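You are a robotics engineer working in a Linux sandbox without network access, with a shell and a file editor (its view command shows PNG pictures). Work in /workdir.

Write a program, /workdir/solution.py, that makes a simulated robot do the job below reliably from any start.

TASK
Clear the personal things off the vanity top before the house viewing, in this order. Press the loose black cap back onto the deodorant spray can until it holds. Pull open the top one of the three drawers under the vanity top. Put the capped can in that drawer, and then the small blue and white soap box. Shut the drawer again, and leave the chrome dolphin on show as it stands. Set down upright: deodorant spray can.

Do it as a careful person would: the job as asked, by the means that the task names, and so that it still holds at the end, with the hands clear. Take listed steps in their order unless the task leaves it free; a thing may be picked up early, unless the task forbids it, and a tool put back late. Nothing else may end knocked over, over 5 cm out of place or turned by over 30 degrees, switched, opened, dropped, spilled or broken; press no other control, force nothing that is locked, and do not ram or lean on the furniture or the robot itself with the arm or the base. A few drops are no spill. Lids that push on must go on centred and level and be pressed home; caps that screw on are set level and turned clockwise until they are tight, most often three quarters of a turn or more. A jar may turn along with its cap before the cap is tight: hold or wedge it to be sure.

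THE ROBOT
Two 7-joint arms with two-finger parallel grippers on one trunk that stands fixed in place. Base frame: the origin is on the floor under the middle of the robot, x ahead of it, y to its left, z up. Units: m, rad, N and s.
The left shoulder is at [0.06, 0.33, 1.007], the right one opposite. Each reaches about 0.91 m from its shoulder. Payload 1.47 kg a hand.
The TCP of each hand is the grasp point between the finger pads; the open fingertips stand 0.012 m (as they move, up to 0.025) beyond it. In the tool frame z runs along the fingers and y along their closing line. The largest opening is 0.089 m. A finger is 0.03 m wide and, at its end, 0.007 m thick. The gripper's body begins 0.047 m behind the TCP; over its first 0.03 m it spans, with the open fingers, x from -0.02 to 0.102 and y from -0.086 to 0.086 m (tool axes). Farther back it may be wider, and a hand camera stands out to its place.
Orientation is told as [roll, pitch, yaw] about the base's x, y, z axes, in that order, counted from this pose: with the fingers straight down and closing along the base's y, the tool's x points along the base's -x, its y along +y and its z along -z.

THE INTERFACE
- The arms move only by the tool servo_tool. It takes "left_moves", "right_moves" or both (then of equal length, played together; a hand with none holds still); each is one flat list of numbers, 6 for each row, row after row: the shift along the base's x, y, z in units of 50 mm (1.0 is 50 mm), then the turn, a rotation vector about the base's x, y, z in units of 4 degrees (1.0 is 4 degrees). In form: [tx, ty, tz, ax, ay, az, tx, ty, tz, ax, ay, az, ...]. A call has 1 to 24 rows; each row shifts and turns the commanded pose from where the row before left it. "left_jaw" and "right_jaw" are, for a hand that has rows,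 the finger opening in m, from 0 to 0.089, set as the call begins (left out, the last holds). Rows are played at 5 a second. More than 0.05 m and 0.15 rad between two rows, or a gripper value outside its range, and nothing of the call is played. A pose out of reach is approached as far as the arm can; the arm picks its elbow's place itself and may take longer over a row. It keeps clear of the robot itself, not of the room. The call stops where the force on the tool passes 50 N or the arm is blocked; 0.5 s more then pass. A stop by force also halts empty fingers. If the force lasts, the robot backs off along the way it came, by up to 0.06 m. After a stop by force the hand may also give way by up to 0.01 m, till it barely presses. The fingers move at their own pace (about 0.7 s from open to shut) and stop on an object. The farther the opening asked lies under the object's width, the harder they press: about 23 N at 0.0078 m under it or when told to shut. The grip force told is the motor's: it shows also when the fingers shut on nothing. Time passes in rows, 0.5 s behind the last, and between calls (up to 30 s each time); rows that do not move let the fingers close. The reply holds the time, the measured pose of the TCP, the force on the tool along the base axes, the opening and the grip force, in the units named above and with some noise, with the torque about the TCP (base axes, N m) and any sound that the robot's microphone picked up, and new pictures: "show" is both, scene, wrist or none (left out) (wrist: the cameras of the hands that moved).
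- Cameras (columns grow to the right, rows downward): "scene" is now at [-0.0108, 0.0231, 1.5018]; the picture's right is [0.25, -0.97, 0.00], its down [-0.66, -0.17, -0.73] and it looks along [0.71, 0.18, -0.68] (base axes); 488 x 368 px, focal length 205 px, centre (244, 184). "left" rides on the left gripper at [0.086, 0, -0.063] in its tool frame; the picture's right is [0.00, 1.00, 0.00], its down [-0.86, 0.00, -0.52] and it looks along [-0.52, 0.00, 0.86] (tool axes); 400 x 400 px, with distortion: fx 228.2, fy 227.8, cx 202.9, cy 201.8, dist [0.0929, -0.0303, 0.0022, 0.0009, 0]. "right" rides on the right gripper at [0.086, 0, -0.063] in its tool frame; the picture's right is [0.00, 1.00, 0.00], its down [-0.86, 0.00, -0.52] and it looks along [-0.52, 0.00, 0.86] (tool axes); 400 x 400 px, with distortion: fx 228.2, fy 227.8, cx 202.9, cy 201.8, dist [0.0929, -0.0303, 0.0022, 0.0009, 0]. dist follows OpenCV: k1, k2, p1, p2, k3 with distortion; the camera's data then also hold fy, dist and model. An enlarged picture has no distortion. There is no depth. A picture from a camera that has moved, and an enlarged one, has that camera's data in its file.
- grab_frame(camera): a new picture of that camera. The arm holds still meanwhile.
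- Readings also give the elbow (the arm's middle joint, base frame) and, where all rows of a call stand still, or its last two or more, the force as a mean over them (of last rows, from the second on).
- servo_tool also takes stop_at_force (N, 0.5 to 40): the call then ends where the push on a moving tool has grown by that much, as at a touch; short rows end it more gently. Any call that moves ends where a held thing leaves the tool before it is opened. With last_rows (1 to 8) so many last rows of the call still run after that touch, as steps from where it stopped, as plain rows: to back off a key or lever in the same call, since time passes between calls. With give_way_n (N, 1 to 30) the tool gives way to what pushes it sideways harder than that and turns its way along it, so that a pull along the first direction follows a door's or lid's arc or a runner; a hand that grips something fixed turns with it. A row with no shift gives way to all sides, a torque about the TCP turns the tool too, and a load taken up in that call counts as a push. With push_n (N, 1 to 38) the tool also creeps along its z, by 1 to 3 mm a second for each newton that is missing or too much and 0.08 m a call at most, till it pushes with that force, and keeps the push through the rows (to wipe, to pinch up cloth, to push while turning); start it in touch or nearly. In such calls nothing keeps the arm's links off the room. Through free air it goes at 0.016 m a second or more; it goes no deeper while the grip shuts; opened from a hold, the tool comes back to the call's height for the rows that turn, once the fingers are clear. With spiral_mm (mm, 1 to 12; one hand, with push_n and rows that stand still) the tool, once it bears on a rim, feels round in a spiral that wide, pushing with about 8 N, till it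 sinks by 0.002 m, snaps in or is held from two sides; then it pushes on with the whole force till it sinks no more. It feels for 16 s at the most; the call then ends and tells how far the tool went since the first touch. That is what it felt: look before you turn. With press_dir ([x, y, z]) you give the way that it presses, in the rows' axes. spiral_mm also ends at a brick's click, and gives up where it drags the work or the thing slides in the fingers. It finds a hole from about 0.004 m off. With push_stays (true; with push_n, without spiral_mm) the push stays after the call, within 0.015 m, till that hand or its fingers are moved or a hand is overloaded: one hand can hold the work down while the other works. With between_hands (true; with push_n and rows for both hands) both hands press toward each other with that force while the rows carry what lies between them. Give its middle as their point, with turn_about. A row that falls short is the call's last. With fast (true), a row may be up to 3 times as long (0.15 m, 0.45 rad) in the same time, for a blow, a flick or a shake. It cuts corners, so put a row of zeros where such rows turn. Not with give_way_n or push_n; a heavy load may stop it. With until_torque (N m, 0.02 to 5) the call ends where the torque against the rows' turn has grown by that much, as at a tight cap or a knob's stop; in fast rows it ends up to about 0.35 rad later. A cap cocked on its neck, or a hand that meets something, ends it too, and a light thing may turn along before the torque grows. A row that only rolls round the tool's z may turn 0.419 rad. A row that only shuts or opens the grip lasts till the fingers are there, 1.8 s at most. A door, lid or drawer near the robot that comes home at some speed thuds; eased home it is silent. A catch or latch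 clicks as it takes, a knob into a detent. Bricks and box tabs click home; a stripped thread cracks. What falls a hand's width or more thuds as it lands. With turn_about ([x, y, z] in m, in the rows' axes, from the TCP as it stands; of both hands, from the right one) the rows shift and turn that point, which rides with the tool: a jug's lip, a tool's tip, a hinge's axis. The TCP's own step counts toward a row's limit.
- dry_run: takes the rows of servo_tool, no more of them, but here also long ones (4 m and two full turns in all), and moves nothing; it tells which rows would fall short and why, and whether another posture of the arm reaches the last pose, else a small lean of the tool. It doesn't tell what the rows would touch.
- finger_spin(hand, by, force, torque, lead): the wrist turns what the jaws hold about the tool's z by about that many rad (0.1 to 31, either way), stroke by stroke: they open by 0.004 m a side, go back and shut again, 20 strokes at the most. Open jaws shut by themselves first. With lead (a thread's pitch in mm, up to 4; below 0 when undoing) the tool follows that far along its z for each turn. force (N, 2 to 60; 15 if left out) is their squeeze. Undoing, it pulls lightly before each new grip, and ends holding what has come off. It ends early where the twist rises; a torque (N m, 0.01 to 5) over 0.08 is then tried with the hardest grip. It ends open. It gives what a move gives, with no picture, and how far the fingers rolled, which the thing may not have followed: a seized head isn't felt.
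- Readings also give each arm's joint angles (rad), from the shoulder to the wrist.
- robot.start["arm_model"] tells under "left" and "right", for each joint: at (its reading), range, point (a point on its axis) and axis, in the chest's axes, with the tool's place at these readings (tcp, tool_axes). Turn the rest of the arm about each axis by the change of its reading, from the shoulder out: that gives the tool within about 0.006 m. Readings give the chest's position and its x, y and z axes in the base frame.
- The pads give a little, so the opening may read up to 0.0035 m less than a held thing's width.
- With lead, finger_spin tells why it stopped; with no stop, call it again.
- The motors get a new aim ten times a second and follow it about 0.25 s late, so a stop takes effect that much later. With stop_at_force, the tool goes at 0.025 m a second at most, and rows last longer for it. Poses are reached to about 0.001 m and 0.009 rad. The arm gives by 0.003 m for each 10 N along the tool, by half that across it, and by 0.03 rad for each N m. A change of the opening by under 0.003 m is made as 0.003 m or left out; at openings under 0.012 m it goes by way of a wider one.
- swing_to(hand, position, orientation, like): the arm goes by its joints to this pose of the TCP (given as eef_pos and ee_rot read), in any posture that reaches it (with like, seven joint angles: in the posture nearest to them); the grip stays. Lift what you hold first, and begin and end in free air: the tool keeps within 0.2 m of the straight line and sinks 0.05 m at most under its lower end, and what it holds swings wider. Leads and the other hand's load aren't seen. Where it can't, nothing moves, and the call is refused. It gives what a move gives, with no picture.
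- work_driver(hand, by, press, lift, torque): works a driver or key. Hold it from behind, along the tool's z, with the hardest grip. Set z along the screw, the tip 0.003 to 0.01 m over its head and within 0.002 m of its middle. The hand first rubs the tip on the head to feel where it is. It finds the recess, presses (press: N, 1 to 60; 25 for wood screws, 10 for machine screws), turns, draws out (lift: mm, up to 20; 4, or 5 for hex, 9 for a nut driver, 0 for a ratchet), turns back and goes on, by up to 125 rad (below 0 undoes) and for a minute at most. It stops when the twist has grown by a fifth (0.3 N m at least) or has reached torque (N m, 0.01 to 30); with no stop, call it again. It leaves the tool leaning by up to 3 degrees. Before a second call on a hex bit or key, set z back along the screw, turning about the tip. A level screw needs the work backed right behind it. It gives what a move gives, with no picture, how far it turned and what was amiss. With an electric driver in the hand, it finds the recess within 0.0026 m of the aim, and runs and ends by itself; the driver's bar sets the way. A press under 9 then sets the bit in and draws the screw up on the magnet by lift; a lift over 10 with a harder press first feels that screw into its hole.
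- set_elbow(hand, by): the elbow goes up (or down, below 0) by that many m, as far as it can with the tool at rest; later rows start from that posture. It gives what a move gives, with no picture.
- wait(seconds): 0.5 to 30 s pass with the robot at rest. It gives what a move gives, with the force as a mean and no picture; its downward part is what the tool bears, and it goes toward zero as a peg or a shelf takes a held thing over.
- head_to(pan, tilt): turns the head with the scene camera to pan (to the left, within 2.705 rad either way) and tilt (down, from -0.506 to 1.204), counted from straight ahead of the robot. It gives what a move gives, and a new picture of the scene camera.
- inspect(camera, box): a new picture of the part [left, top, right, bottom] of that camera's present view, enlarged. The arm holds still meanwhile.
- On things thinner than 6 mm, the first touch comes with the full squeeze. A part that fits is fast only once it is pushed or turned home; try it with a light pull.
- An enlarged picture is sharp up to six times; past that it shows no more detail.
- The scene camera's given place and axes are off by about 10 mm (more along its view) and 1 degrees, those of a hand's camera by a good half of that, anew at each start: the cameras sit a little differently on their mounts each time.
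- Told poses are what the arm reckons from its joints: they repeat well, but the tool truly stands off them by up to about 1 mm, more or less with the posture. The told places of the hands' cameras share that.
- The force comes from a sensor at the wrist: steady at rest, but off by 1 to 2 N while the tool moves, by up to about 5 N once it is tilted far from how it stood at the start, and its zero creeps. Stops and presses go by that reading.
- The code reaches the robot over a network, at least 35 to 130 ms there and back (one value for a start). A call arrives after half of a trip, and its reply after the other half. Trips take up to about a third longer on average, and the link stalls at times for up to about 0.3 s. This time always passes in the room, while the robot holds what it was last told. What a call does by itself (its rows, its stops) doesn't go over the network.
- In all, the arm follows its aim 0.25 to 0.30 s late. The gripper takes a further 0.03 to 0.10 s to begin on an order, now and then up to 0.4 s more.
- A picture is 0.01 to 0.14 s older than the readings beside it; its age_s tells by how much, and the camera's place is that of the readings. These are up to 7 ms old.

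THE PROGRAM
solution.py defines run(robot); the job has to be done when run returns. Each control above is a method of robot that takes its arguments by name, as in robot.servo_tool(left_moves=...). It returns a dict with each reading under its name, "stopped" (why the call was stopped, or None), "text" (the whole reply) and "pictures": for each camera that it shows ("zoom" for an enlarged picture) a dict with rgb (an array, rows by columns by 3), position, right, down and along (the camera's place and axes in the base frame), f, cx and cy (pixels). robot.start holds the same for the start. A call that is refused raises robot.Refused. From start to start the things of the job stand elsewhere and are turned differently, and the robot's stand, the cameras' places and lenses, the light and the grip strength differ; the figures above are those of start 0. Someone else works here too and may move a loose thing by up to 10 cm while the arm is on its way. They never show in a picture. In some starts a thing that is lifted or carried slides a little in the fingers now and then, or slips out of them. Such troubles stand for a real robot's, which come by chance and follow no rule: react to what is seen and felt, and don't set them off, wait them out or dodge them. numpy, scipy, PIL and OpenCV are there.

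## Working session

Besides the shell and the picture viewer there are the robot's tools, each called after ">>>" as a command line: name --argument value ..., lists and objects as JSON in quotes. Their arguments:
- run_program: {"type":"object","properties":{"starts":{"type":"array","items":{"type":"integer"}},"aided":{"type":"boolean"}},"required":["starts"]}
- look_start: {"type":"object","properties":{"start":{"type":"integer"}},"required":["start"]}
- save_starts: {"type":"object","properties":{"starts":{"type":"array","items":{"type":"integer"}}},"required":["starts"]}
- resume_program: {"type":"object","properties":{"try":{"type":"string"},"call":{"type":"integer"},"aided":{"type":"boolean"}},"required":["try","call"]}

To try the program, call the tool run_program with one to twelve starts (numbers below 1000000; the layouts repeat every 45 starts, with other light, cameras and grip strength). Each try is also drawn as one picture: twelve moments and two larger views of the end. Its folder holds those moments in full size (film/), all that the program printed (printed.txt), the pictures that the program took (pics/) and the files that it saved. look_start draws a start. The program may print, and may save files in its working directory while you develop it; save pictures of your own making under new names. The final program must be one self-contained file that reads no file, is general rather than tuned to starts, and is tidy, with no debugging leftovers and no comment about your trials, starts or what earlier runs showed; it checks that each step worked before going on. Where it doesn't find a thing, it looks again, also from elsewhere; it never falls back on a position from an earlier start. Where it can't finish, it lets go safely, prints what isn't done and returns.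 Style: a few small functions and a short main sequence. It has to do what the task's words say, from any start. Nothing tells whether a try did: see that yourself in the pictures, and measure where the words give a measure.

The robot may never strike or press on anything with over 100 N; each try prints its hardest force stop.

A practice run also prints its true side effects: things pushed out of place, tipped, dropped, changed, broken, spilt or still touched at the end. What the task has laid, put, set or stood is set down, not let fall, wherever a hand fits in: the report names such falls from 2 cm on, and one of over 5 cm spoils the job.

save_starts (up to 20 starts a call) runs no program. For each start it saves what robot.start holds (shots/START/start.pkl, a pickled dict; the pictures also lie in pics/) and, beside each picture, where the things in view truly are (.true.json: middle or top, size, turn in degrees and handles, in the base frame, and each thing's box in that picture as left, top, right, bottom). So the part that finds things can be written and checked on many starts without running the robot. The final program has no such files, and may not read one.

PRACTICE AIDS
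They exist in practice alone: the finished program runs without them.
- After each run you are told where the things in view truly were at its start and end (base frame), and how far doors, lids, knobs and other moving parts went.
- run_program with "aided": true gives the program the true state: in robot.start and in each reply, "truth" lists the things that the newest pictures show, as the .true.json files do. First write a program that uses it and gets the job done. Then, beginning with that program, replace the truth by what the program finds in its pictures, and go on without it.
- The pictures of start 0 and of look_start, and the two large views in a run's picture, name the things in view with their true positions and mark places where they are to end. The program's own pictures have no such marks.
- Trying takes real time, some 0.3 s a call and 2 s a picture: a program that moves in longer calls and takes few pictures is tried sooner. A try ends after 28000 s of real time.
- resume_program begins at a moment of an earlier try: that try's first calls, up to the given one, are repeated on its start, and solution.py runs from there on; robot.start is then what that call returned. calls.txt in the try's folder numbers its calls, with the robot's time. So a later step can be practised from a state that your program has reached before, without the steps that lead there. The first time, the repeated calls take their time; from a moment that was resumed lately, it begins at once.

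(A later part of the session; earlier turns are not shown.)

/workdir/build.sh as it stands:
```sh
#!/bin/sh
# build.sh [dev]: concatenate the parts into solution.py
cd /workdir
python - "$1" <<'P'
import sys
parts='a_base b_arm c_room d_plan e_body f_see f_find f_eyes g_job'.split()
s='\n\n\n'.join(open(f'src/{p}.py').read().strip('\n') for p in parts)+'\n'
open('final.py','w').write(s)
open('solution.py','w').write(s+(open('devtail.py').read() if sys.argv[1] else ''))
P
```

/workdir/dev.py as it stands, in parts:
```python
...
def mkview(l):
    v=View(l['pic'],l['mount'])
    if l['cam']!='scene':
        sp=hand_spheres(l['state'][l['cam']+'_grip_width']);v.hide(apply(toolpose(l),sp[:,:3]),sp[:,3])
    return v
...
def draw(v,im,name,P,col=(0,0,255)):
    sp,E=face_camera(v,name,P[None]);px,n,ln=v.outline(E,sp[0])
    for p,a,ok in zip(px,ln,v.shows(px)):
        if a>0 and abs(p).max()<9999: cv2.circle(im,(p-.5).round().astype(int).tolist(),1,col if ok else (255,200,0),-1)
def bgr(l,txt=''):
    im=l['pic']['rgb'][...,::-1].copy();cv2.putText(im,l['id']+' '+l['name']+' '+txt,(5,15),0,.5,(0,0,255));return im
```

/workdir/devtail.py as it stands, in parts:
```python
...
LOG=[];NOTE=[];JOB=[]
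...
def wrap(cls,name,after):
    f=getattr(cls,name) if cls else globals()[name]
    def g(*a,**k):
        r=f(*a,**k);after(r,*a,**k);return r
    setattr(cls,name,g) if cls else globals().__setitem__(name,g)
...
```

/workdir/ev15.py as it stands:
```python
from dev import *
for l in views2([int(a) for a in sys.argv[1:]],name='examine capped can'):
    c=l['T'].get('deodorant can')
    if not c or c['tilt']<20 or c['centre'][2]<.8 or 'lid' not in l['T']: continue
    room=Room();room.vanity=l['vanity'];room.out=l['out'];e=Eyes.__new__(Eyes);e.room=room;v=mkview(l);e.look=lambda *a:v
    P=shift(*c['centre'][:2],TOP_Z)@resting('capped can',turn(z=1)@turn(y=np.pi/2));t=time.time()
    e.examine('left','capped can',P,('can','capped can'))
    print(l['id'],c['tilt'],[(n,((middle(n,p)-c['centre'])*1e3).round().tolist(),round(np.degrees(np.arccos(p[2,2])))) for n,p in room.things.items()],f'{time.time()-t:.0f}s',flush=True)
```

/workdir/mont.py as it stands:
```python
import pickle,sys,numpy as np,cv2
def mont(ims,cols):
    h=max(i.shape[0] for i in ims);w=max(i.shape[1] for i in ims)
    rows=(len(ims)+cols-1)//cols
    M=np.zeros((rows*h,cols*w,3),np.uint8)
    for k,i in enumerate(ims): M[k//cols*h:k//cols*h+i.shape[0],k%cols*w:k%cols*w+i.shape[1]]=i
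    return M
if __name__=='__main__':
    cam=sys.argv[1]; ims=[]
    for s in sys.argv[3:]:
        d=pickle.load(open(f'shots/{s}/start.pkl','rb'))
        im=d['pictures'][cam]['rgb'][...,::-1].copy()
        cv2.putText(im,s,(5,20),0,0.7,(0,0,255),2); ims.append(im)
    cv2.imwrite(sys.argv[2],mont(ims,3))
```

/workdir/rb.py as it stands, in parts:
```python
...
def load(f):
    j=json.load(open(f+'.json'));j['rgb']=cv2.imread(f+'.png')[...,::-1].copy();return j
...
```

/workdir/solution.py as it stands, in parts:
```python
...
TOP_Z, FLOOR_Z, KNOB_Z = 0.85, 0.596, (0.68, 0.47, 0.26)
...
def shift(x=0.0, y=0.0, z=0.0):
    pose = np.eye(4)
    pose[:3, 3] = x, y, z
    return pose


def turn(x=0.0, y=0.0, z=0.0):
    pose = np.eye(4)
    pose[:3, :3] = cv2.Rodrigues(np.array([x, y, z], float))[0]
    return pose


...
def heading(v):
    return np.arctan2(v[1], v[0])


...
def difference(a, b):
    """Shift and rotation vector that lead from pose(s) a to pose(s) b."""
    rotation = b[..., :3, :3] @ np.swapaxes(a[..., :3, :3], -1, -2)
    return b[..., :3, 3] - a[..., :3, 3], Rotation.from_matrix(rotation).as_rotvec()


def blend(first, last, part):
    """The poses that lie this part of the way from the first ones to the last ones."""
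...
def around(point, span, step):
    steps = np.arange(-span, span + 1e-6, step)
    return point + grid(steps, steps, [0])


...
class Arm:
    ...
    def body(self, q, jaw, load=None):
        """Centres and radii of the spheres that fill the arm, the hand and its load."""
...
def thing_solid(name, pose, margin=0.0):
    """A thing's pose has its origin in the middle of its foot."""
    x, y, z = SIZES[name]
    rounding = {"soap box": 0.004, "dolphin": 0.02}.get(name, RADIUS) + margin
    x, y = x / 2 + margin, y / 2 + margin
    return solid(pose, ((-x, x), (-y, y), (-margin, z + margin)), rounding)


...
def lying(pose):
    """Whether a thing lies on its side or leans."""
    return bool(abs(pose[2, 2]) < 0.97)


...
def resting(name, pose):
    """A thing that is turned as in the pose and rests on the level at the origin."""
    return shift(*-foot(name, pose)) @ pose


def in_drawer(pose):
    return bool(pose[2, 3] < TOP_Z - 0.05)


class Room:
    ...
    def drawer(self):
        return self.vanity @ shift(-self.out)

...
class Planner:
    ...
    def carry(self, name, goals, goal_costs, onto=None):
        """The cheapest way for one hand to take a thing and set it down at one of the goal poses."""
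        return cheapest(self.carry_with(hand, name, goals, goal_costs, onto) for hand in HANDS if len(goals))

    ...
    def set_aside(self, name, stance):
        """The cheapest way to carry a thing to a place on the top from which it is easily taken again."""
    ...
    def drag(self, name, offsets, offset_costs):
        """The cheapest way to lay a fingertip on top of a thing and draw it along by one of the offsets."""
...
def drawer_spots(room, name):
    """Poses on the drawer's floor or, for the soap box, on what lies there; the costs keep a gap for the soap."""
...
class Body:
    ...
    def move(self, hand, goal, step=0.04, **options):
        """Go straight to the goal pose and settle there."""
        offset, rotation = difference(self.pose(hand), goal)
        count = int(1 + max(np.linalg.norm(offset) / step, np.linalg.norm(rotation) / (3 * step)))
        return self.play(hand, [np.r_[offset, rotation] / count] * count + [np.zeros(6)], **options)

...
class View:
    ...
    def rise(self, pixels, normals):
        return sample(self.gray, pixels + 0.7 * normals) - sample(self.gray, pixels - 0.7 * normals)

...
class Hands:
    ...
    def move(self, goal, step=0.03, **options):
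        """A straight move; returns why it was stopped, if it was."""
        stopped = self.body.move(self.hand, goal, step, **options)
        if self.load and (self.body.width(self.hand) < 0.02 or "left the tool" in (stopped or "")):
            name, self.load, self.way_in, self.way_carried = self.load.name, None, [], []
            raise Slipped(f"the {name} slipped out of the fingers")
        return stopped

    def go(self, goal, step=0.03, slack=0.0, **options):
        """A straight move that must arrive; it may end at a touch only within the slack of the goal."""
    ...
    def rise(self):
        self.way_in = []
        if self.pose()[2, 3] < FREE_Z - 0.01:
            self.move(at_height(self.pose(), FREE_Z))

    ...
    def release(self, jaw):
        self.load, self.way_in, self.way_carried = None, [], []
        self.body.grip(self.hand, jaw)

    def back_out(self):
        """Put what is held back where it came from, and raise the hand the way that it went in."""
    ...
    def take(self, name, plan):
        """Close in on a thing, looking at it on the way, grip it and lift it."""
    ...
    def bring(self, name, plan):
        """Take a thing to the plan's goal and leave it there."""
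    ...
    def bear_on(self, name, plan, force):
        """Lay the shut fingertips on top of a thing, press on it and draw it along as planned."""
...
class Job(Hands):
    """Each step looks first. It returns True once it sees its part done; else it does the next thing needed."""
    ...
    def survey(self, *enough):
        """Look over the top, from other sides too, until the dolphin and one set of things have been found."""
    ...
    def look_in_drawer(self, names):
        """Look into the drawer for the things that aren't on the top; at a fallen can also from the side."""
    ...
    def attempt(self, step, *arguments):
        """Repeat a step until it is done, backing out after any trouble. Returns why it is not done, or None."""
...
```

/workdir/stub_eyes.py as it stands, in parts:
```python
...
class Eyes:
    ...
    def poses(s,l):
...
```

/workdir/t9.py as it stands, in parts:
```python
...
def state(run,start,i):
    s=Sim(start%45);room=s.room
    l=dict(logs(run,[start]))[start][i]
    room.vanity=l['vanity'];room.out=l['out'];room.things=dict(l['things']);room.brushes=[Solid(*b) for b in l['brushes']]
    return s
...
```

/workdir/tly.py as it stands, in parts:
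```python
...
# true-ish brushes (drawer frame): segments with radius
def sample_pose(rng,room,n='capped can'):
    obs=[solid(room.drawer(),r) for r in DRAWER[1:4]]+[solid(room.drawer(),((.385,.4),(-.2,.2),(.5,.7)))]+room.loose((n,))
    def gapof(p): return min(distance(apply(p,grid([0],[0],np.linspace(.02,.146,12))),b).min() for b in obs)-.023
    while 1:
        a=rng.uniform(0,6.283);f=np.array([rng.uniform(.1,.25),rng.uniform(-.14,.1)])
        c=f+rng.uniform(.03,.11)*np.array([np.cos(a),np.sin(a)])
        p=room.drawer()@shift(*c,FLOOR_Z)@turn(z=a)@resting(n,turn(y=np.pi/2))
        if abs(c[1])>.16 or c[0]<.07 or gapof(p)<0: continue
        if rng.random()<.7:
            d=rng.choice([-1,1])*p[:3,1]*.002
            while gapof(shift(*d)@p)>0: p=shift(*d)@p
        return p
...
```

```bash
cd /workdir; export OMP_NUM_THREADS=1 OPENBLAS_NUM_THREADS=1; (timeout 560 python tly.py 0 38 > o1.txt &  timeout 560 python tly.py 13 5 > o2.txt; wait); cat o1.txt o2.txt | sed 's/capped can //g; s/ L-*0\.[0-9]*//g' | cut -c1-330
```

```text
0 [0.211 0.048] -164  0 | l c3.0 t+0.4 -1.2 IN[0.14,-0.105,0.596] 3s
1 [0.279 0.048] 45  0 | r c3.7 t+0.2 +1.8 top[0.07,0.12,0.85] | l c2.0 t+0.5 E +0.5 IN[0.12,-0.105,0.596] 10s
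2 [0.299 0.105] -7  0 | drag r c5.7 t-0.0[0.299,0.105,0.596]>[0.238,0.1,0.596] | drag r c4.0 t-0.0[0.238,0.1,0.596]>[0.197,0.093,0.596] | r c3.1 t+0.1 +1.6 top[0.07,0.12,0.85] | l c2.0 t+0.5 E +0.5 IN[0.12,-0.105,0.596] 32s
3 [0.18  0.147] 175  0 | drag r c7.2 t-0.0[0.18,0.147,0.596]>[0.199,0.133,0.596] | l c3.9 t+0.1 -1.5 top[0.12,0.18,0.85] | l c2.0 t+0.5 E +0.5 IN[0.12,-0.105,0.596] 19s
4 [0.199 0.148] 176  0 | drag r c7.5 t-0.0[0.199,0.148,0.596]>[0.178,0.137,0.596] | l c4.5 t-0.1 +1.5 top[0.07,0.18,0.85] | l c2.0 t+0.5 E +0.5 IN[0.12,-0.105,0.596] 18s
5 [0.181 0.126] 26  0 | r c3.1 t-0.1 +1.5 top[0.07,0.12,0.85] | l c2.0 t+0.5 E +0.5 IN[0.12,-0.105,0.596] 13s
6 [0.189 0.056] -69  0 | l c3.0 t-0.4 +1.2 IN[0.14,-0.105,0.596] 5s
7 [0.3   0.021] 14  0 | drag r c9.9 t+0.0[0.3,0.021,0.596]>[0.295,0.04,0.596] | drag r c4.7 t-0.0[0.295,0.04,0.596]>[0.214,0.032,0.596] | r c3.3 t+0.1 +1.6 top[0.07,0.12,0.85] | l c2.0 t+0.5 E +0.5 IN[0.12,-0.105,0.596] 31s
8 [0.233 0.045] 55  0 | r c2.7 t-0.1 +1.5 top[0.07,0.18,0.85] | l c2.0 t+0.5 E +0.5 IN[0.12,-0.105,0.596] 14s
9 [0.189 0.149] -3  0 | drag l c8.8 t+0.0[0.189,0.149,0.596]>[0.188,0.129,0.596] | l c3.8 t+0.1 -1.5 top[0.07,-0.3,0.85] | r c2.0 t+0.5 E +0.5 IN[0.12,-0.105,0.596] 13s
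0 [0.212 0.127] -24 38 | l c3.5 t+0.1 +1.6 top[0.12,-0.24,0.85] | r c2.1 t+0.5 E +0.5 IN[0.12,-0.105,0.596] 9s
1 [0.231 0.042] 49 38 | r c2.8 t-0.1 +1.5 top[0.12,-0.3,0.85] | r c2.1 t+0.5 E +0.5 IN[0.12,-0.105,0.596] 12s
2 [0.19  0.052] 70 38 | r c2.5 t-0.2 +1.3 top[0.12,-0.3,0.85] | r c2.1 t+0.5 E +0.5 IN[0.12,-0.105,0.596] 16s
3 [0.23  0.057] 78 38 | r c2.9 t-0.2 +1.3 top[0.12,-0.3,0.85] | r c2.1 t+0.5 E +0.5 IN[0.12,-0.105,0.596] 13s
4 [0.245 0.004] 1 38 | drag l c8.2 t-0.0[0.245,0.004,0.596]>[0.225,0.015,0.596] | l c4.8 t+0.2 +1.8 top[0.07,-0.24,0.85] | r c2.1 t+0.5 E +0.5 IN[0.12,-0.105,0.596] 20s
5 [0.164 0.121] 150 38 | l c3.3 t+0.1 -1.5 top[0.07,-0.24,0.85] | r c2.1 t+0.5 E +0.5 IN[0.12,-0.105,0.596] 13s
6 [0.32  0.092] 101 38 | drag r c14.9 t-1.0[0.32,0.092,0.596]>[0.312,0.07,0.596] | drag r c14.4 t-1.0[0.312,0.07,0.596]>[0.303,0.089,0.596] | drag r c12.6 t-0.8[0.303,0.089,0.596]>[0.283,0.085,0.596] | l c4.6 t+0.1 -1.5 top[0.07,-0.24,0.85] | r c2.1 t+0.5 E +0.5 IN[0.12,-0.105,0.596] 18s
7 [0.152 0.021] -146 38 | l c3.9 t+0.5 -1.1 IN[0.14,-0.105,0.596] 3s
8 [0.207 0.055] -121 38 | l c2.5 t+0.5 -1.1 IN[0.14,-0.105,0.596] 6s
9 [0.208 0.002] 4 38 | r c3.9 t+0.1 +1.6 top[0.07,-0.18,0.85] | r c2.1 t+0.5 E +0.5 IN[0.12,-0.105,0.596] 13s
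0 [0.2   0.122] 30 13 | l c2.6 t+0.1 +1.6 top[0.07,0.06,0.85] | l c2.0 t+0.2 E +0.2 IN[0.12,-0.105,0.596] 12s
1 [0.287 0.005] -7 13 | drag r c7.9 t-0.0[0.287,0.005,0.596]>[0.249,0.022,0.596] | drag l c3.0 t+0.3[0.249,0.022,0.596]>[0.171,0.044,0.596] | l c2.4 t+0.1 +1.6 top[0.12,0.0,0.85] | l c1.9 t+0.2 E +0.2 IN[0.12,-0.105,0.596] 35s
2 [0.234 0.139] 13 13 | drag r c5.8 t-0.0[0.234,0.139,0.596]>[0.198,0.118,0.596] | l c2.9 t+0.1 +1.6 top[0.07,0.06,0.85] | l c2.0 t+0.2 E +0.2 IN[0.12,-0.105,0.596] 25s
3 [0.133 0.078] -150 13 | r c2.7 t+0.2 -1.4 top[0.07,0.06,0.85] | l c2.0 t+0.2 E +0.2 IN[0.12,-0.105,0.596] 22s
4 [0.238 0.113] 40 13 | drag l c2.6 t-0.0[0.238,0.113,0.596]>[0.188,0.079,0.596] | l c2.3 t+0.2 +1.8 top[0.07,0.06,0.85] | l c2.0 t+0.2 E +0.2 IN[0.12,-0.105,0.596] 36s
5 [0.258 0.037] 42 13 | l c3.7 t-0.1 +1.5 top[0.07,0.06,0.85] | l c2.0 t+0.2 E +0.2 IN[0.12,-0.105,0.596] 15s
6 [0.184 0.09 ] 43 13 | l c2.3 t+0.2 +1.8 top[0.07,0.06,0.85] | l c2.0 t+0.2 E +0.2 IN[0.12,-0.105,0.596] 16s
7 [0.176 0.114] 141 13 | l c2.8 t+0.2 -1.4 top[0.07,0.06,0.85] | l c2.0 t+0.2 E +0.2 IN[0.12,-0.105,0.596] 16s
8 [0.269 0.045] 43 13 | l c4.5 t+0.2 +1.8 top[0.07,0.06,0.85] | l c2.0 t+0.2 E +0.2 IN[0.12,-0.105,0.596] 14s
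9 [0.244 0.149] 4 13 | drag l c8.4 t+0.0[0.244,0.149,0.596]>[0.265,0.138,0.596] | drag r c7.2 t-0.0[0.265,0.138,0.596]>[0.226,0.124,0.596] | drag r c5.7 t-0.0[0.226,0.124,0.596]>[0.207,0.11,0.596] | l c3.2 t+0.2 +1.8 top[0.07,0.06,0.85] | l c2.0 t+0.2 E +0.2 IN[0.12,-0.105,0.596] 31s
0 [0.299 0.024] 18  5 | drag r c9.7 t-0.8[0.299,0.024,0.596]>[0.333,0.047,0.596] | drag r c7.2 t-0.0[0.333,0.047,0.596]>[0.272,0.04,0.596] | drag r c4.3 t+0.0[0.272,0.04,0.596]>[0.212,0.034,0.596] | l c2.9 t+0.2 +1.8 top[0.07,-0.24,0.85] | r c2.0 t+0.5 E +0.5 IN[0.12,-0.105,0.596] 40s
1 [0.128 0.016] -131  5 | r c4.2 t+0.5 -1.1 IN[0.16,-0.105,0.596] 3s
2 [0.242 0.126] 26  5 | drag r c2.7 t+0.3[0.242,0.126,0.596]>[0.173,0.085,0.596] | l c2.6 t+0.2 +1.8 top[0.07,-0.24,0.85] | r c2.0 t+0.5 E +0.5 IN[0.12,-0.105,0.596] 24s
3 [0.14  0.056] -169  5 | l c2.7 t+0.2 -1.4 top[0.07,-0.24,0.85] | r c2.0 t+0.5 E +0.5 IN[0.12,-0.105,0.596] 14s
4 [0.208 0.016] 24  5 | r c3.0 t+0.1 -1.5 top[0.12,-0.18,0.85] | r c2.0 t+0.5 E +0.5 IN[0.12,-0.105,0.596] 16s
5 [ 0.172 -0.094] 0  5 | l c3.5 t-0.1 +1.5 top[0.07,-0.24,0.85] | r c2.0 t+0.5 E +0.5 IN[0.12,-0.105,0.596] 12s
6 [0.17  0.036] -28  5 | r c4.0 t+0.4 -1.2 IN[0.16,-0.105,0.596] 3s
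7 [0.207 0.024] -19  5 | l c2.7 t+0.1 +1.6 top[0.07,-0.24,0.85] | r c2.0 t+0.5 E +0.5 IN[0.12,-0.105,0.596] 13s
8 [0.218 0.035] 41  5 | r c2.6 t+0.1 -1.5 top[0.12,-0.18,0.85] | r c2.0 t+0.5 E +0.5 IN[0.12,-0.105,0.596] 18s
9 [0.182 0.112] 139  5 | drag r c2.4 t-0.0[0.182,0.112,0.596]>[0.169,0.097,0.596] | r c4.8 t+0.4 -1.2 IN[0.16,-0.105,0.596] 26s
```

```bash
cd /workdir; sed -i "s/ or 'lid' not in l\['T'\]//" ev15.py; export OMP_NUM_THREADS=1 OPENBLAS_NUM_THREADS=1; (python ev15.py 20 21 22 25 28 29 30 > o1.txt &  python ev15.py 33 34 35 37 39 > o2.txt; wait); cat o1.txt o2.txt
```

```text
37/200/28 90 [('can', [-2.0, -1.0, 0.0], 90)] 3s
39/268/42 90 [('capped can', [6.0, 1.0, 0.0], 90)] 5s
```

```bash
cd /workdir; cat > x6.py <<'E'
def show(J): return ' '.join(f"({p[0,3]:.3f} {p[1,3]:+.3f} {np.degrees(heading(p[:3,0])):+.0f})" for p in J.room.brushes)
wrap(Job,'put_brush_back',lambda r,s,*a:0)
_pb=Job.put_brush_back
def _pb2(s,*a): print(f'\n   [{s.body.state["t"]:.0f} #{len(LOG)-1}] stray',show(s),end='');return _pb(s,*a)
Job.put_brush_back=_pb2
for _n in('bring','bear_on'): wrap(Hands,_n,lambda r,s,name,plan,*a,_n=_n:print('  ',_n,name.split()[-1],((plan.poses['end']-plan.poses['touch'])[:3,3]@s.room.vanity[:3,:3]).round(2)[:2] if _n=='bear_on' else ('in' if in_drawer(plan.poses['goal']) else 'top')+' lying'*lying(plan.poses['goal']),end=''))
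def bp(x,y,a): return shift(x,y,FLOOR_Z)@turn(z=np.radians(a))
def _run(robot):
    J=Job(robot);n='capped can';room=J.room;rng=np.random.default_rng(int(abs(robot.start['left_eef_pos'][0])*1e4)+SEED)
    for st in(J.find_drawers,J.cap_can,J.open_drawer): J.attempt(st)
    J.look_in_drawer([n])
    def misplace(goal):
        room.clutter=[thing_solid('brush',b,.003) for b in room.brushes if b[0,3]>.28];room.things['brush']=room.drawer()@min(room.brushes,key=lambda b:b[0,3])
        goal=room.drawer()@goal;plan=J.plan.carry('brush',goal[None],np.zeros(1))
        if plan: J.bring('brush',plan)
        else: J.bear_on('brush',J.plan.drag('brush',around(difference(room.things['brush'],goal)[0],.01,.01),np.zeros(9)),4)
    for trial,what in enumerate(PLAN):
        J.brush_tries=5;print(f'\n{trial} {what}:',end='')
        try:
            if what=='side': misplace(bp(*[(.19,-.085,10),(.19,.05,34),(.17,-.03,-45),(.19,0,80)][rng.integers(4)]))
            if what=='deep': misplace(bp(.29,-.04,0))
            if what=='soap':
                J.survey((n,'soap box'));S=room.things['soap box']
                G=np.array([S@turn(z=a)@shift(d,0,.004)@resting(n,turn(y=t)) for a in np.arange(0,6.2,.5) for d,t in((-.075,np.radians(75)),(-.075,np.radians(-105)))])
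                del room.things['soap box'];G=G[(np.linalg.inv(room.vanity)@G)[:,0,3]>.06];plan=J.plan.carry(n,G,rng.uniform(0,2,len(G)));J.bring(n,plan)
            if what=='drop':
                J.survey((n,));plan=J.plan.carry(n,*drawer_spots(room,n));W=plan.poses['way'].copy();plan.poses['way']=W[:3];J.take(n,plan)
                u=rng.uniform(.55,1.5)
                if u>1: J.go(W[2],.025);P=blend(W[2:3],W[3],u-1)[0]
                else: P=blend(W[1:2],W[2],u)[0]
                J.go(P);f=P[:3,3];J.move(shift(*f)@turn(*rng.normal(0,.06,2))@shift(*-f)@P);J.release(.075);J.rise()
        except Failed as e:
            with suppress(Failed): J.back_out()
            print(' harness trouble',e,end='')
        print(' |',end='');e=J.attempt(J.stow,n);print('\n  ',e or 'DONE',f'{J.body.state["t"]:.0f}',show(J),end='')
        if e: break
        if trial==len(PLAN)-1: J.attempt(J.stow,n,'soap box');J.attempt(J.shut_drawer);break
        try: J.bring(n,J.plan.set_aside(n,np.eye(4)))
        except Failed as e: J.back_out();J.attempt(J.stow,n);J.bring(n,J.plan.set_aside(n,np.eye(4)))
        J.look_in_drawer([n])
E
./build.sh dev; (echo "SEED=1;PLAN=['side','deep','soap']"; cat x6.py) >> solution.py; python -c "import ast;ast.parse(open('solution.py').read())"
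```

```text
(no output)
```

>>> run_program --starts '[38,13,5,40]' --aided true

```text
start 38: the program ran to its end; ended at 1730 s after 650 calls; force stops 0; side effects: none; picture: runs/042_start38/film.png
truly, at the start (base frame, m): deodorant can middle [0.624, -0.158, 0.927], turned -43.0 degrees; vanity top drawer middle [0.743, 0.01, 0.638], slid to 0.0 (shut 0.0, open 0.293); soap box middle [0.665, 0.14, 0.867], turned -103.0 degrees
truly, at the end (base frame, m): deodorant can middle [0.719, -0.094, 0.673], turned 103.0 degrees; vanity top drawer middle [0.74, 0.01, 0.638], slid to 0.0029 (shut 0.0, open 0.293); soap box middle [0.758, 0.084, 0.613], turned -120.0 degrees
truly, parts that move: vanity top drawer slides from 0 (shut) to 293 (open) mm: 0 at the start, 0 to 276.4 on the way, 2.9 at the end; side basin cold tap turns from 0 (shut) to 90 (open) degrees: 0 at the start, 0 to 0 on the way, 0 at the end; vanity middle drawer slides from 0 (shut) to 293 (open) mm: 0 at the start, 0 to 0 on the way, 0 at the end; side basin hot tap turns from 0 (shut) to 90 (open) degrees: 0 at the start, 0 to 0 on the way, 0 at the end; side basin right door turns from 0 (shut) to 100 (open) degrees: 0 at the start, 0 to 0 on the way, 0 at the end

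0 side:   bring brush in |
   [286 #23] stray (0.294 -0.124 -6) (0.185 -0.086 +9)   bring brush in   bring can in
   DONE 426 (0.294 -0.125 -6) (0.195 -0.040 -3)   bring can top
1 deep: trouble 486.3 #41 no way to reach it was found
 harness trouble no way to reach it was found |   bring can in
   DONE 595 (0.294 -0.124 -6) (0.194 -0.040 -2)   bring can top
2 soap:   bring can top lying | trouble 872.0 #79 the capped can is no longer where it was
 trouble 1018.9 #94 the capped can is no longer where it was
 trouble 1169.0 #109 the capped can is no longer where it was
 trouble 1317.0 #124 the capped can is no longer where it was
   bring can in
   DONE 1516 (0.294 -0.125 -6) (0.194 -0.040 -3)   bring box in t 1729.5 pics 155 real 2152

start 13: the program ran to its end; ended at 4944 s after 1718 calls; force stops 0; side effects: deodorant tipped; makeup brush was pushed out of place; picture: runs/042_start13/film.png
truly, at the start (base frame, m): deodorant can middle [0.696, 0.092, 0.927], turned -22.0 degrees; vanity top drawer middle [0.695, 0.214, 0.638], slid to 0.0 (shut 0.0, open 0.293); soap box middle [0.621, 0.325, 0.867], turned 45.0 degrees
truly, at the end (base frame, m): deodorant can middle [0.809, 0.465, 0.874], turned 43.0 degrees; vanity top drawer middle [0.503, 0.022, 0.638], slid to 0.2721 (shut 0.0, open 0.293); vanity top drawer top [0.545, 0.065, 0.596], turned -45.0 degrees; soap box middle [0.554, 0.338, 0.867], turned 49.0 degrees
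truly, parts that move: vanity top drawer slides from 0 (shut) to 293 (open) mm: 0 at the start, 0 to 272.5 on the way, 272.1 at the end; side basin cold tap turns from 0 (shut) to 90 (open) degrees: 0 at the start, 0 to 0 on the way, 0 at the end; vanity middle drawer slides from 0 (shut) to 293 (open) mm: 0 at the start, 0 to 0 on the way, 0 at the end

0 side:   bring brush in |
   [250 #23] stray (0.296 -0.126 -6) (0.166 -0.028 -45)   bring brush in   bring can in
   DONE 430 (0.296 -0.126 -6) (0.210 -0.042 -1)   bring can top
1 deep:   bear_on brush [0.07 0.  ] |
   [550 #43] stray (0.277 -0.041 -1) (0.296 -0.126 -6) trouble 569.1 #46 the brush is no longer where it was

   [586 #47] stray (0.276 -0.041 -1) (0.296 -0.126 -6) trouble 604.9 #50 the brush is no longer where it was

   [622 #51] stray (0.277 -0.041 -1) (0.296 -0.126 -6) trouble 641.3 #54 the brush is no longer where it was

   [658 #55] stray (0.277 -0.041 -1) (0.296 -0.126 -6) trouble 677.6 #58 the brush is no longer where it was

   [694 #59] stray (0.277 -0.041 -1) (0.296 -0.126 -6) trouble 713.9 #62 the brush is no longer where it was
   bring can in
   DONE 850 (0.277 -0.041 -1) (0.296 -0.126 -6)   bring can top
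2 soap:   bring can top lying |   bear_on can [-0.04  0.01] STOP 1209.5 stopped in row 24 (left hand): the arm was blocked (forearm on something outside); the commanded pose is now the measure
   bear_on can [-0.04 -0.07]   bear_on can [-0.02  0.04]   bear_on can [-0.02  0.08]   bear_on can [-0.01  0.08]   bear_on can [-0.03  0.08]   bear_on can [-0.02  0.02]   bear_on can [-0.02 -0.04]   bear_on can [-0.02  0.08]   bear_on can [-0.02  0.04]   bear_on can [-0.04  0.  ]   bear_on can [-0.03  0.08]   bear_on can [-0.03 -0.08]   bear_on can [-0.02 -0.08]   bear_on can [-0.02 -0.02]   bear_on can [-0.02 -0.08]   bear_on can [-0.02  0.08]   bear_on can [-0.02  0.08]   bear_on can [-0.03 -0.06]   bear_on can [-0.04  0.  ]   bear_on can [-0.02 -0.04]   bear_on can [-0.02  0.08]   bear_on can [-0.02  0.06]   bear_on can [-0.02 -0.02]   bear_on can [-0.02  0.04]   bear_on can [-0.   -0.02]   bear_on can [-0.04  0.  ]   bear_on can [-0.02  0.02]   bear_on can [-0.03  0.08] trouble 4359.9 #324 no way to reach it was found
 trouble 4439.0 #330 no way to reach it was found
 trouble 4514.4 #336 no way to reach it was found
 trouble 4596.3 #342 no way to reach it was found
 trouble 4674.0 #348 no way to reach it was found
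 trouble 4751.6 #354 no way to reach it was found
 trouble 4828.6 #360 no way to reach it was found
 trouble 4901.6 #366 no way to reach it was found

   no way to reach it was found 4944 (0.276 -0.040 -1) (0.296 -0.126 -6) t 4944.3 pics 367 real 5693

start 5: the program ran to its end; ended at 1533 s after 664 calls; force stops 0; side effects: none; picture: runs/042_start5/film.png
truly, at the start (base frame, m): deodorant can middle [0.631, -0.075, 0.927], turned -88.0 degrees; vanity top drawer middle [0.693, 0.01, 0.638], slid to 0.0 (shut 0.0, open 0.293); soap box middle [0.644, 0.142, 0.867], turned 110.0 degrees
truly, at the end (base frame, m): vanity top drawer middle [0.693, 0.01, 0.638], slid to -0.0 (shut 0.0, open 0.293); soap box middle [0.714, 0.084, 0.613], turned 90.0 degrees
truly, parts that move: vanity top drawer slides from 0 (shut) to 293 (open) mm: 0 at the start, 0 to 275.2 on the way, -0 at the end; vanity middle drawer slides from 0 (shut) to 293 (open) mm: 0 at the start, 0 to 0 on the way, 0 at the end; side basin cold tap turns from 0 (shut) to 90 (open) degrees: 0 at the start, 0 to 0 on the way, 0 at the end; side basin right door turns from 0 (shut) to 100 (open) degrees: 0 at the start, 0 to 0 on the way, 0 at the end

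0 side:   bring brush in |
   [289 #23] stray (0.294 -0.123 -7) (0.188 -0.085 +9)   bring brush in   bring can in
   DONE 451 (0.294 -0.124 -7) (0.194 -0.039 -3)   bring can top
1 deep:   bear_on brush [0.09 0.01] |
   [579 #43] stray (0.277 -0.026 -3) (0.294 -0.123 -7) trouble 611.3 #46 the brush is no longer where it was

   [640 #47] stray (0.278 -0.027 -3) (0.294 -0.123 -7) trouble 673.5 #50 the brush is no longer where it was

   [700 #51] stray (0.278 -0.027 -3) (0.297 -0.124 -6) trouble 731.2 #54 the brush is no longer where it was

   [756 #55] stray (0.278 -0.027 -3) (0.294 -0.123 -7) trouble 789.1 #58 the brush is no longer where it was

   [818 #59] stray (0.278 -0.027 -3) (0.294 -0.124 -6) trouble 849.6 #62 the brush is no longer where it was
   bring can in
   DONE 988 (0.277 -0.027 -3) (0.293 -0.124 -7)   bring can top
2 soap:   bring can top lying |   bring can in
   [1267 #96] stray (0.277 -0.026 -5) (0.293 -0.124 -5)   bear_on brush [-0.07 -0.01]
   DONE 1311 (0.212 -0.038 -3) (0.292 -0.124 -6)   bring box in t 1533.1 pics 113 real 1578

start 40: the program ran to its end; ended at 1842 s after 683 calls; force stops 0; side effects: deodorant tipped; makeup brush was pushed out of place; picture: runs/042_start40/film.png
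truly, at the start (base frame, m): deodorant can middle [0.682, -0.105, 0.927], turned -110.0 degrees; vanity top drawer middle [0.793, 0.01, 0.638], slid to 0.0 (shut 0.0, open 0.293); soap box middle [0.848, 0.092, 0.867], turned 55.0 degrees
truly, at the end (base frame, m): deodorant can middle [0.484, -0.028, 0.62], turned -168.0 degrees; vanity top drawer middle [0.52, 0.01, 0.638], slid to 0.2726 (shut 0.0, open 0.293); vanity top drawer top [0.581, 0.01, 0.596], turned -90.0 degrees; soap box middle [0.848, 0.092, 0.867], turned 55.0 degrees; chrome dolphin middle [0.835, -0.37, 0.918], turned 180.0 degrees
truly, parts that move: vanity top drawer slides from 0 (shut) to 293 (open) mm: 0 at the start, 0 to 273.5 on the way, 272.6 at the end; vanity middle drawer slides from 0 (shut) to 293 (open) mm: 0 at the start, 0 to 0 on the way, 0 at the end; side basin right door turns from 0 (shut) to 100 (open) degrees: 0 at the start, 0 to 0 on the way, 0 at the end
E 604 (0.296 -0.125 -7) (0.209 -0.042 -2)   bring can top
1 deep:   bear_on brush [0.07 0.01] |
   [723 #57] stray (0.278 -0.033 -2) (0.296 -0.125 -7) trouble 752.7 #60 the brush is no longer where it was

   [776 #61] stray (0.278 -0.033 -2) (0.297 -0.125 -7) trouble 806.8 #64 the brush is no longer where it was

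   [830 #65] stray (0.278 -0.033 -2) (0.296 -0.125 -7) trouble 860.6 #68 the brush is no longer where it was

   [886 #69] stray (0.278 -0.033 -2) (0.296 -0.125 -7) trouble 913.2 #72 the brush is no longer where it was

   [938 #73] stray (0.296 -0.125 -7) (0.277 -0.033 -2) trouble 967.4 #76 the brush is no longer where it was
   bring can in
   DONE 1111 (0.296 -0.125 -5) (0.278 -0.033 -2) STOP 1160.4 stopped in row 2 (right hand): the held thing left the tool; the commanded pose is now the measured one
 trouble 1160.4 #90 the capped can slipped out of the fingers
 trouble 1345.3 #110 not found: capped can
 trouble 1571.8 #130 not found: capped can
 trouble 1798.0 #150 not found: capped can
Traceback (most recent call last):
  File "solution.py", line 1923, in _run
    try: J.bring(n,J.plan.set_aside(n,np.eye(4)))
         ~~~~~~~^^^^^^^^^^^^^^^^^^^^^^^^^^^^^^^^^
  File "solution.py", line 1843, in g
    r=f(*a,**k);after(r,*a,**k);return r
  File "solution.py", line 1599, in bring
    self.set_on(plan, lambda: (*foot(name, goal)[:2], FLOOR_Z if in_drawer(goal) else TOP_Z), [0.048])
    ~~~~~~~~~~~^^^^^^^^^^^^^^^^^^^^^^^^^^^^^^^^^^^^^^^^^^^^^^^^^^^^^^^^^^^^^^^^^^^^^^^^^^^^^^^^^^^^^^^
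  File "solution.py", line 1589, in set_on
    self.go(over, 0.02)
    ~~~~~~~^^^^^^^^^^^^
  File "solution.py", line 1499, in go
    stopped = self.move(goal, step, **options)
  File "solution.py", line 1493, in move
    raise Slipped(f"the {name} slipped out of the fingers")
<run_path>.Slipped: the capped can slipped out of the fingers

During handling of the above exception, another exception occurred:

Traceback (most recent call last):
  File "solution.py", line 1881, in run
    try: _run(robot)
         ~~~~^^^^^^^
  File "solution.py", line 1924, in _run
    except Failed as e: J.back_out();J.attempt(J.stow,n);J.bring(n,J.plan.set_aside(n,np.eye(4)))
                                                                   ~~~~~~~~~~~~~~~~^^^^^^^^^^^^^
  File "solution.py", line 600, in set_aside
    things, pose = self.room.things, self.room.things[name]
                                     ~~~~~~~~~~~~~~~~^^^^^^
KeyError: 'capped can'
 t 1841.7 pics 151 real 2280
```

```bash
cd /workdir; cat mm.py; python - <<'E'
from dev import *
ims=[]
for s,idx in((40,[58,59,60,90,91,92,93,94,95,96]),(13,[44,45,46]),(5,[45,46])):
    L=pickle.load(open(f'runs/042_start{s}/log.pkl','rb'))
    for i in idx:
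        l=L[i];l['id']=f'{s}/{i}';im=bgr(l,' '.join(f'{n[:3]}{x:.2f}' for n,x,_ in l.get('scores',[])[:3]));v=mkview(l)
        if 'brush' in l['things']: draw(v,im,'brush',l['things']['brush'])
        ims.append(im)
cv2.imwrite('v/a.png',mont(ims,5))
E
```

```text
# mm.py RUN cols starts(comma) idx(comma) [scale]
import sys,pickle,cv2
from mont import mont
ims=[]
for s in sys.argv[3].split(','):
    L=pickle.load(open(f'runs/{int(sys.argv[1]):03d}_start{s}/log.pkl','rb'))
    for i in (range(len(L)) if sys.argv[4]=='all' else map(int,sys.argv[4].split(','))):
        im=L[i]['pic']['rgb'][...,::-1].copy()
        if len(sys.argv)>5: im=cv2.resize(im,None,fx=float(sys.argv[5]),fy=float(sys.argv[5]),interpolation=cv2.INTER_AREA)
        cv2.putText(im,f"{s}/{i} {L[i]['name']}",(5,15),0,0.5,(0,0,255),1); ims.append(im)
cv2.imwrite('v/a.png',mont(ims,int(sys.argv[2])))
```

View /workdir/v/a.png

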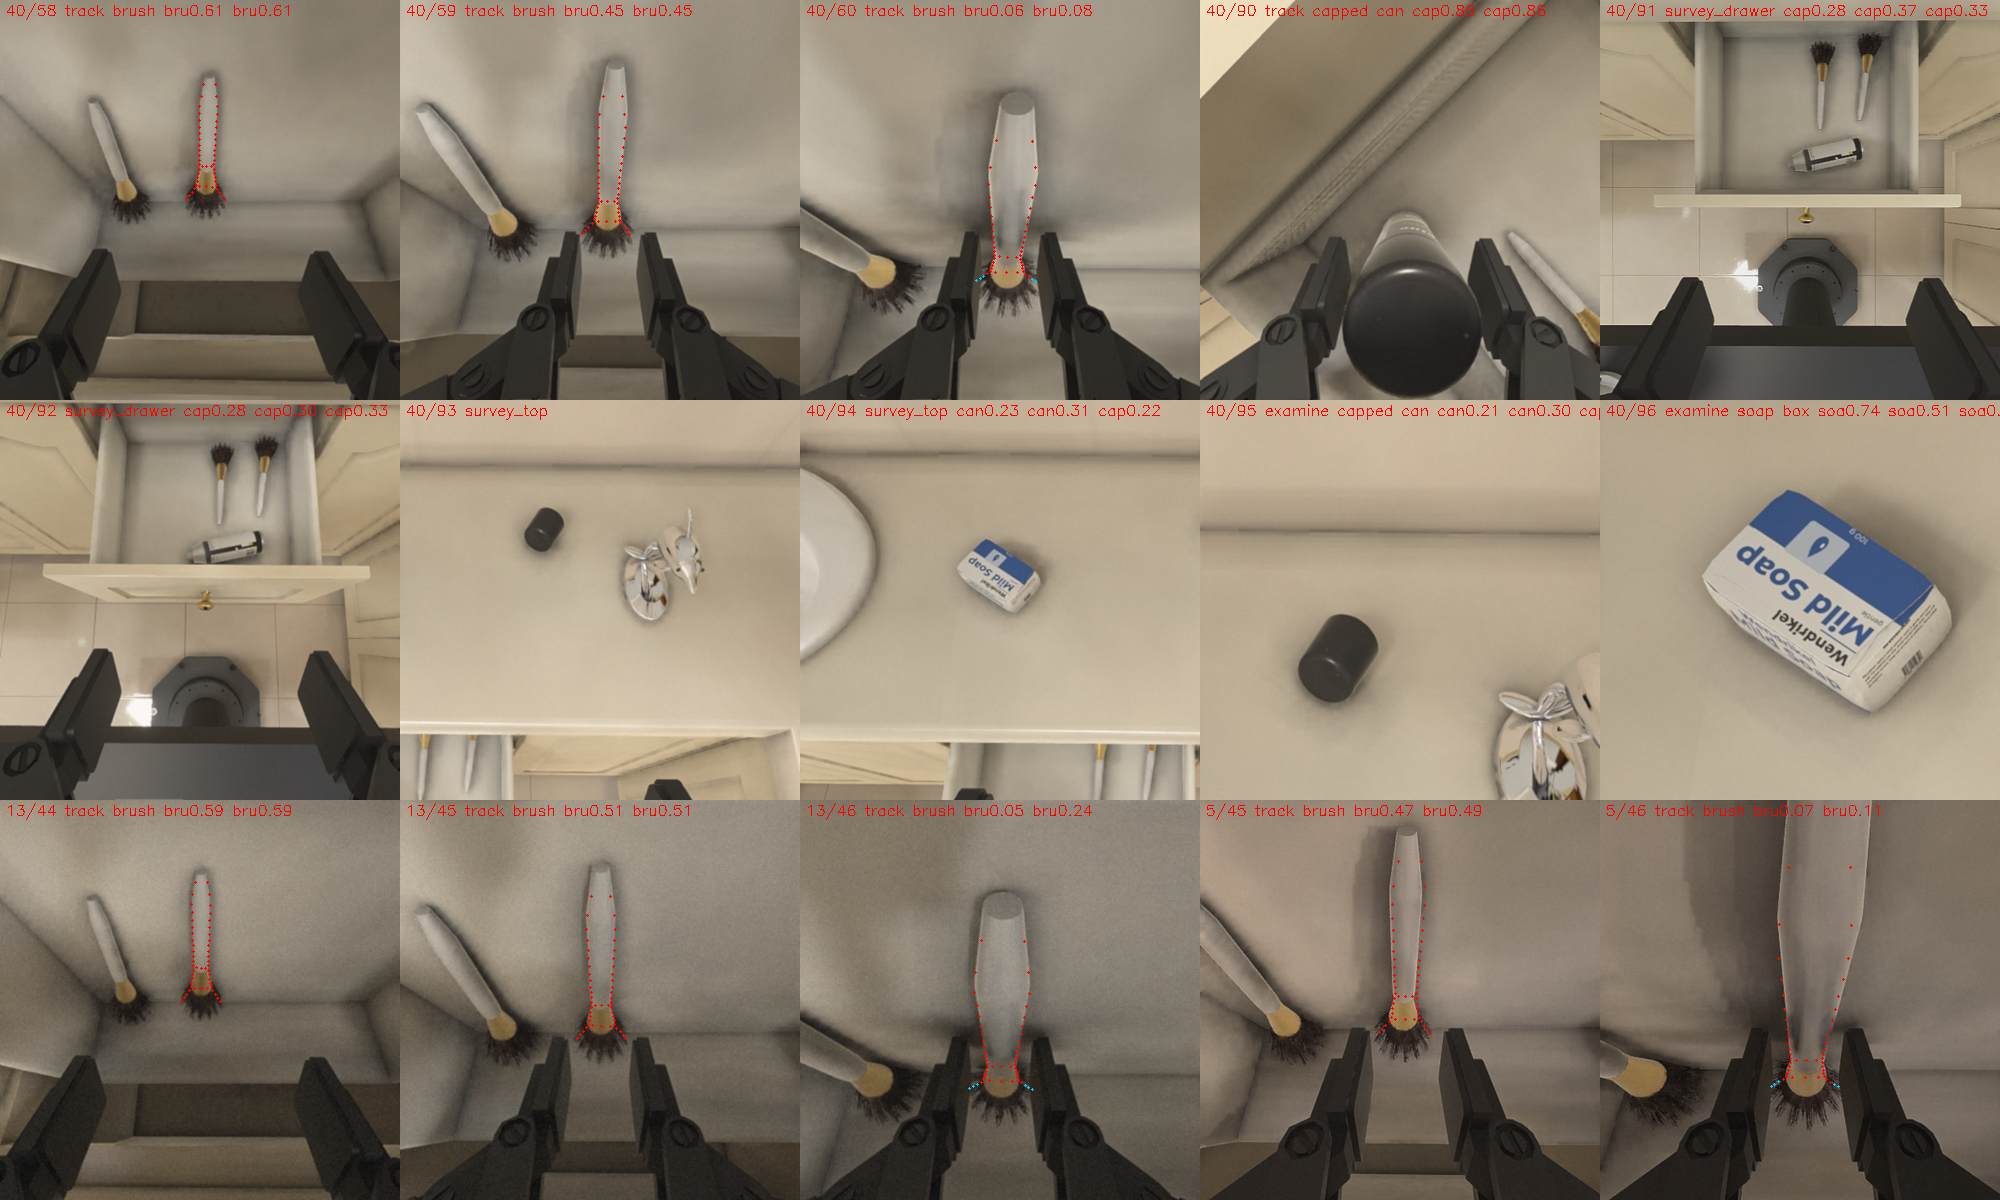

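```bash
cd /workdir; python - <<'E'
from dev import *
ims=[]
for s,idx in((38,[68,69,70,71,72,73,74,75,76,77,78,79]),(13,[88,89,90,91,92,93,94,95])):
    L=pickle.load(open(f'runs/042_start{s}/log.pkl','rb'))
    for i in idx:
        l=L[i];l['id']=f'{s}/{i}';im=bgr(l);v=mkview(l);cv2.putText(im,' '.join(f'{n[:3]}{x:.2f}' for n,x,_ in l.get('scores',[])[:6]),(5,35),0,.5,(0,0,255))
        P=L[i+1]['things'].get('capped can')
        if P is not None and 'can' in l['name']: draw(v,im,'capped can',P)
        ims.append(im)
cv2.imwrite('v/a.png',mont(ims,5))
E
sed -n '/^7[0-9][0-9] /p;/^8[0-9][0-9] /p' runs/042_start38/notes.txt | cut -c1-150; echo; awk '$1>950 && $1<1500' runs/042_start13/notes.txt | cut -c1-150
```

```text
704 #62 track capped can -> capped can [ 0.12 -0.3   0.85] 1.0 0.92 err [-0. -1.] tilt 0
708 #63 track capped can -> capped can [ 0.12 -0.3   0.85] 1.0 0.93 err [-0. -1.] tilt 0
711 #64 track capped can -> capped can [ 0.121 -0.299  0.85 ] 1.0 0.85 err [0. 0.] tilt 0
730 lower 0.0027 [0.3 0.4 2.7]
732 #64 track capped can -> capped can [0.16  0.136 0.854] 0.3 0.85 err [ 41. 434.] tilt 0
752 #69 examine soap box -> soap box [0.085 0.131 0.85 ] 1.0 0.67 err [1. 0.] tilt 0
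752 #70 examine cap -> cap [0.129 0.146 0.85 ] 0.0 0.66 
752 #71 examine dolphin -> dolphin [ 0.241 -0.438  0.85 ] 1.0 0.67 
802 #74 examine capped can -> capped can [0.161 0.131 0.848] 0.3 0.71 err [-4.  2.] tilt 74
802 #75 examine soap box -> soap box [0.085 0.133 0.85 ] 1.0 0.67 err [1. 2.] tilt 0
802 #76 examine dolphin -> dolphin [ 0.243 -0.439  0.85 ] 1.0 0.59 
802 carry capped can ('left', 2.4, [0.54, -0.75])
863 #77 track capped can -> capped can [0.158 0.13  0.848] 0.3 0.67 err [-8.  2.] tilt 74
867 #78 track capped can -> capped can [0.16  0.13  0.848] 0.3 0.75 err [-6.  2.] tilt 74
872 FAILED the capped can is no longer where it was

975 #83 track capped can -> capped can [ 0.12 -0.    0.85] 1.0 0.94 err [1. 1.] tilt 0
979 #84 track capped can -> capped can [ 0.12 -0.    0.85] 1.0 0.92 err [2. 1.] tilt 0
983 #85 track capped can -> capped can [ 0.122 -0.     0.85 ] 1.0 0.8 err [3. 3.] tilt 0
998 lower 0.0046 [ 0.2 -0.5  4.6]
999 #85 track capped can -> capped can [0.147 0.068 0.854] 0.3 0.8 err [-28.  68.] tilt 0
1030 #89 examine capped can -> capped can [ 0.398 -0.099  0.85 ] 0.0 0.74 err [-5.  7.] tilt 90
1030 #90 examine soap box -> soap box [0.187 0.131 0.85 ] 1.0 0.79 err [-1.  1.] tilt 0
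1030 #91 examine dolphin -> dolphin [ 0.236 -0.288  0.85 ] 1.0 0.62 
1030 carry capped can None
1030 carry capped can None
1030 carry capped can None
1030 drag capped can ('left', 24.9, [1.15])
1097 lower -0.0013 [ 0.3  0.6 -1.3]
1101 push 5 [array([ 3.3,  0.8, -3.5])]
1133 #96 examine can -> capped can [ 0.399 -0.098  0.85 ] 0.0 0.61 err [-6.  6.] tilt 90
1133 #97 examine soap box -> soap box [0.182 0.134 0.85 ] 1.0 0.78 err [-1.  2.] tilt 0
1133 #98 examine dolphin -> dolphin [ 0.238 -0.289  0.85 ] 1.0 0.59 
1133 carry capped can None
1133 carry capped can None
1133 carry capped can None
1133 drag capped can ('left', 24.4, [-0.0])
1194 #99 track capped can -> capped can [ 0.403 -0.097  0.85 ] 0.0 0.57 err [-4. 10.] tilt 90
1204 lower -0.0007 [ 0.5  0.1 -0.7]
1210 STOP stopped in row 24 (left hand): the arm was blocked (forearm on something outside); the commanded pose is now the measured one
1210 push 5 [array([ 3.4,  0.7, -3.1])]
1244 #103 examine can -> can [ 0.405 -0.166  0.85 ] -0.0 0.58 err [ 16. -23.] tilt 90
1244 #104 examine soap box -> soap box [0.181 0.109 0.85 ] 1.0 0.79 err [-1.  2.] tilt 0
1244 #105 examine cap -> cap [ 0.419 -0.068  0.85 ] -0.0 0.57 
1244 #106 examine dolphin -> dolphin [ 0.237 -0.289  0.85 ] 1.0 0.6 
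1294 #109 examine capped can -> capped can [ 0.411 -0.13   0.85 ] -0.0 0.68 err [-6.  7.] tilt 90
1294 #110 examine soap box -> soap box [0.18  0.107 0.85 ] 1.0 0.8 err [-0.  0.] tilt 0
1294 #111 examine dolphin -> dolphin [ 0.237 -0.291  0.85 ] 1.0 0.59 
1294 carry capped can None
1294 carry capped can None
1294 carry capped can None
1294 drag capped can ('left', 28.4, [0.0])
1346 #112 track capped can -> capped can [ 0.415 -0.132  0.85 ] 0.0 0.66 err [-2.  9.] tilt 90
1357 lower -0.0017 [ 0.2 -1.  -1.7]
1361 push 5 [array([ 6.3, -1.3,  5.1])]
1393 #116 examine can -> can [ 0.391 -0.126  0.85 ] 0.0 0.57 err [ 17. -23.] tilt 90
1393 #117 examine soap box -> soap box [0.181 0.109 0.85 ] 1.0 0.79 err [-1.  2.] tilt 0
1393 #118 examine cap -> cap [ 0.397 -0.027  0.85 ] 0.0 0.58 
1393 #119 examine dolphin -> dolphin [ 0.236 -0.289  0.85 ] 1.0 0.59 
1444 #122 examine capped can -> capped can [ 0.395 -0.087  0.85 ] 0.0 0.65 err [-7.  7.] tilt 90
1444 #123 examine soap box -> soap box [0.18  0.106 0.85 ] 1.0 0.79 err [-0.  0.] tilt 0
1444 #124 examine dolphin -> dolphin [ 0.238 -0.291  0.85 ] 1.0 0.58 
1444 carry capped can None
1444 carry capped can None
1444 carry capped can None
1444 drag capped can ('left', 20.7, [-0.0])
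1495 #125 track capped can -> capped can [ 0.399 -0.09   0.85 ] -0.0 0.77 err [-2.  8.] tilt 90
```

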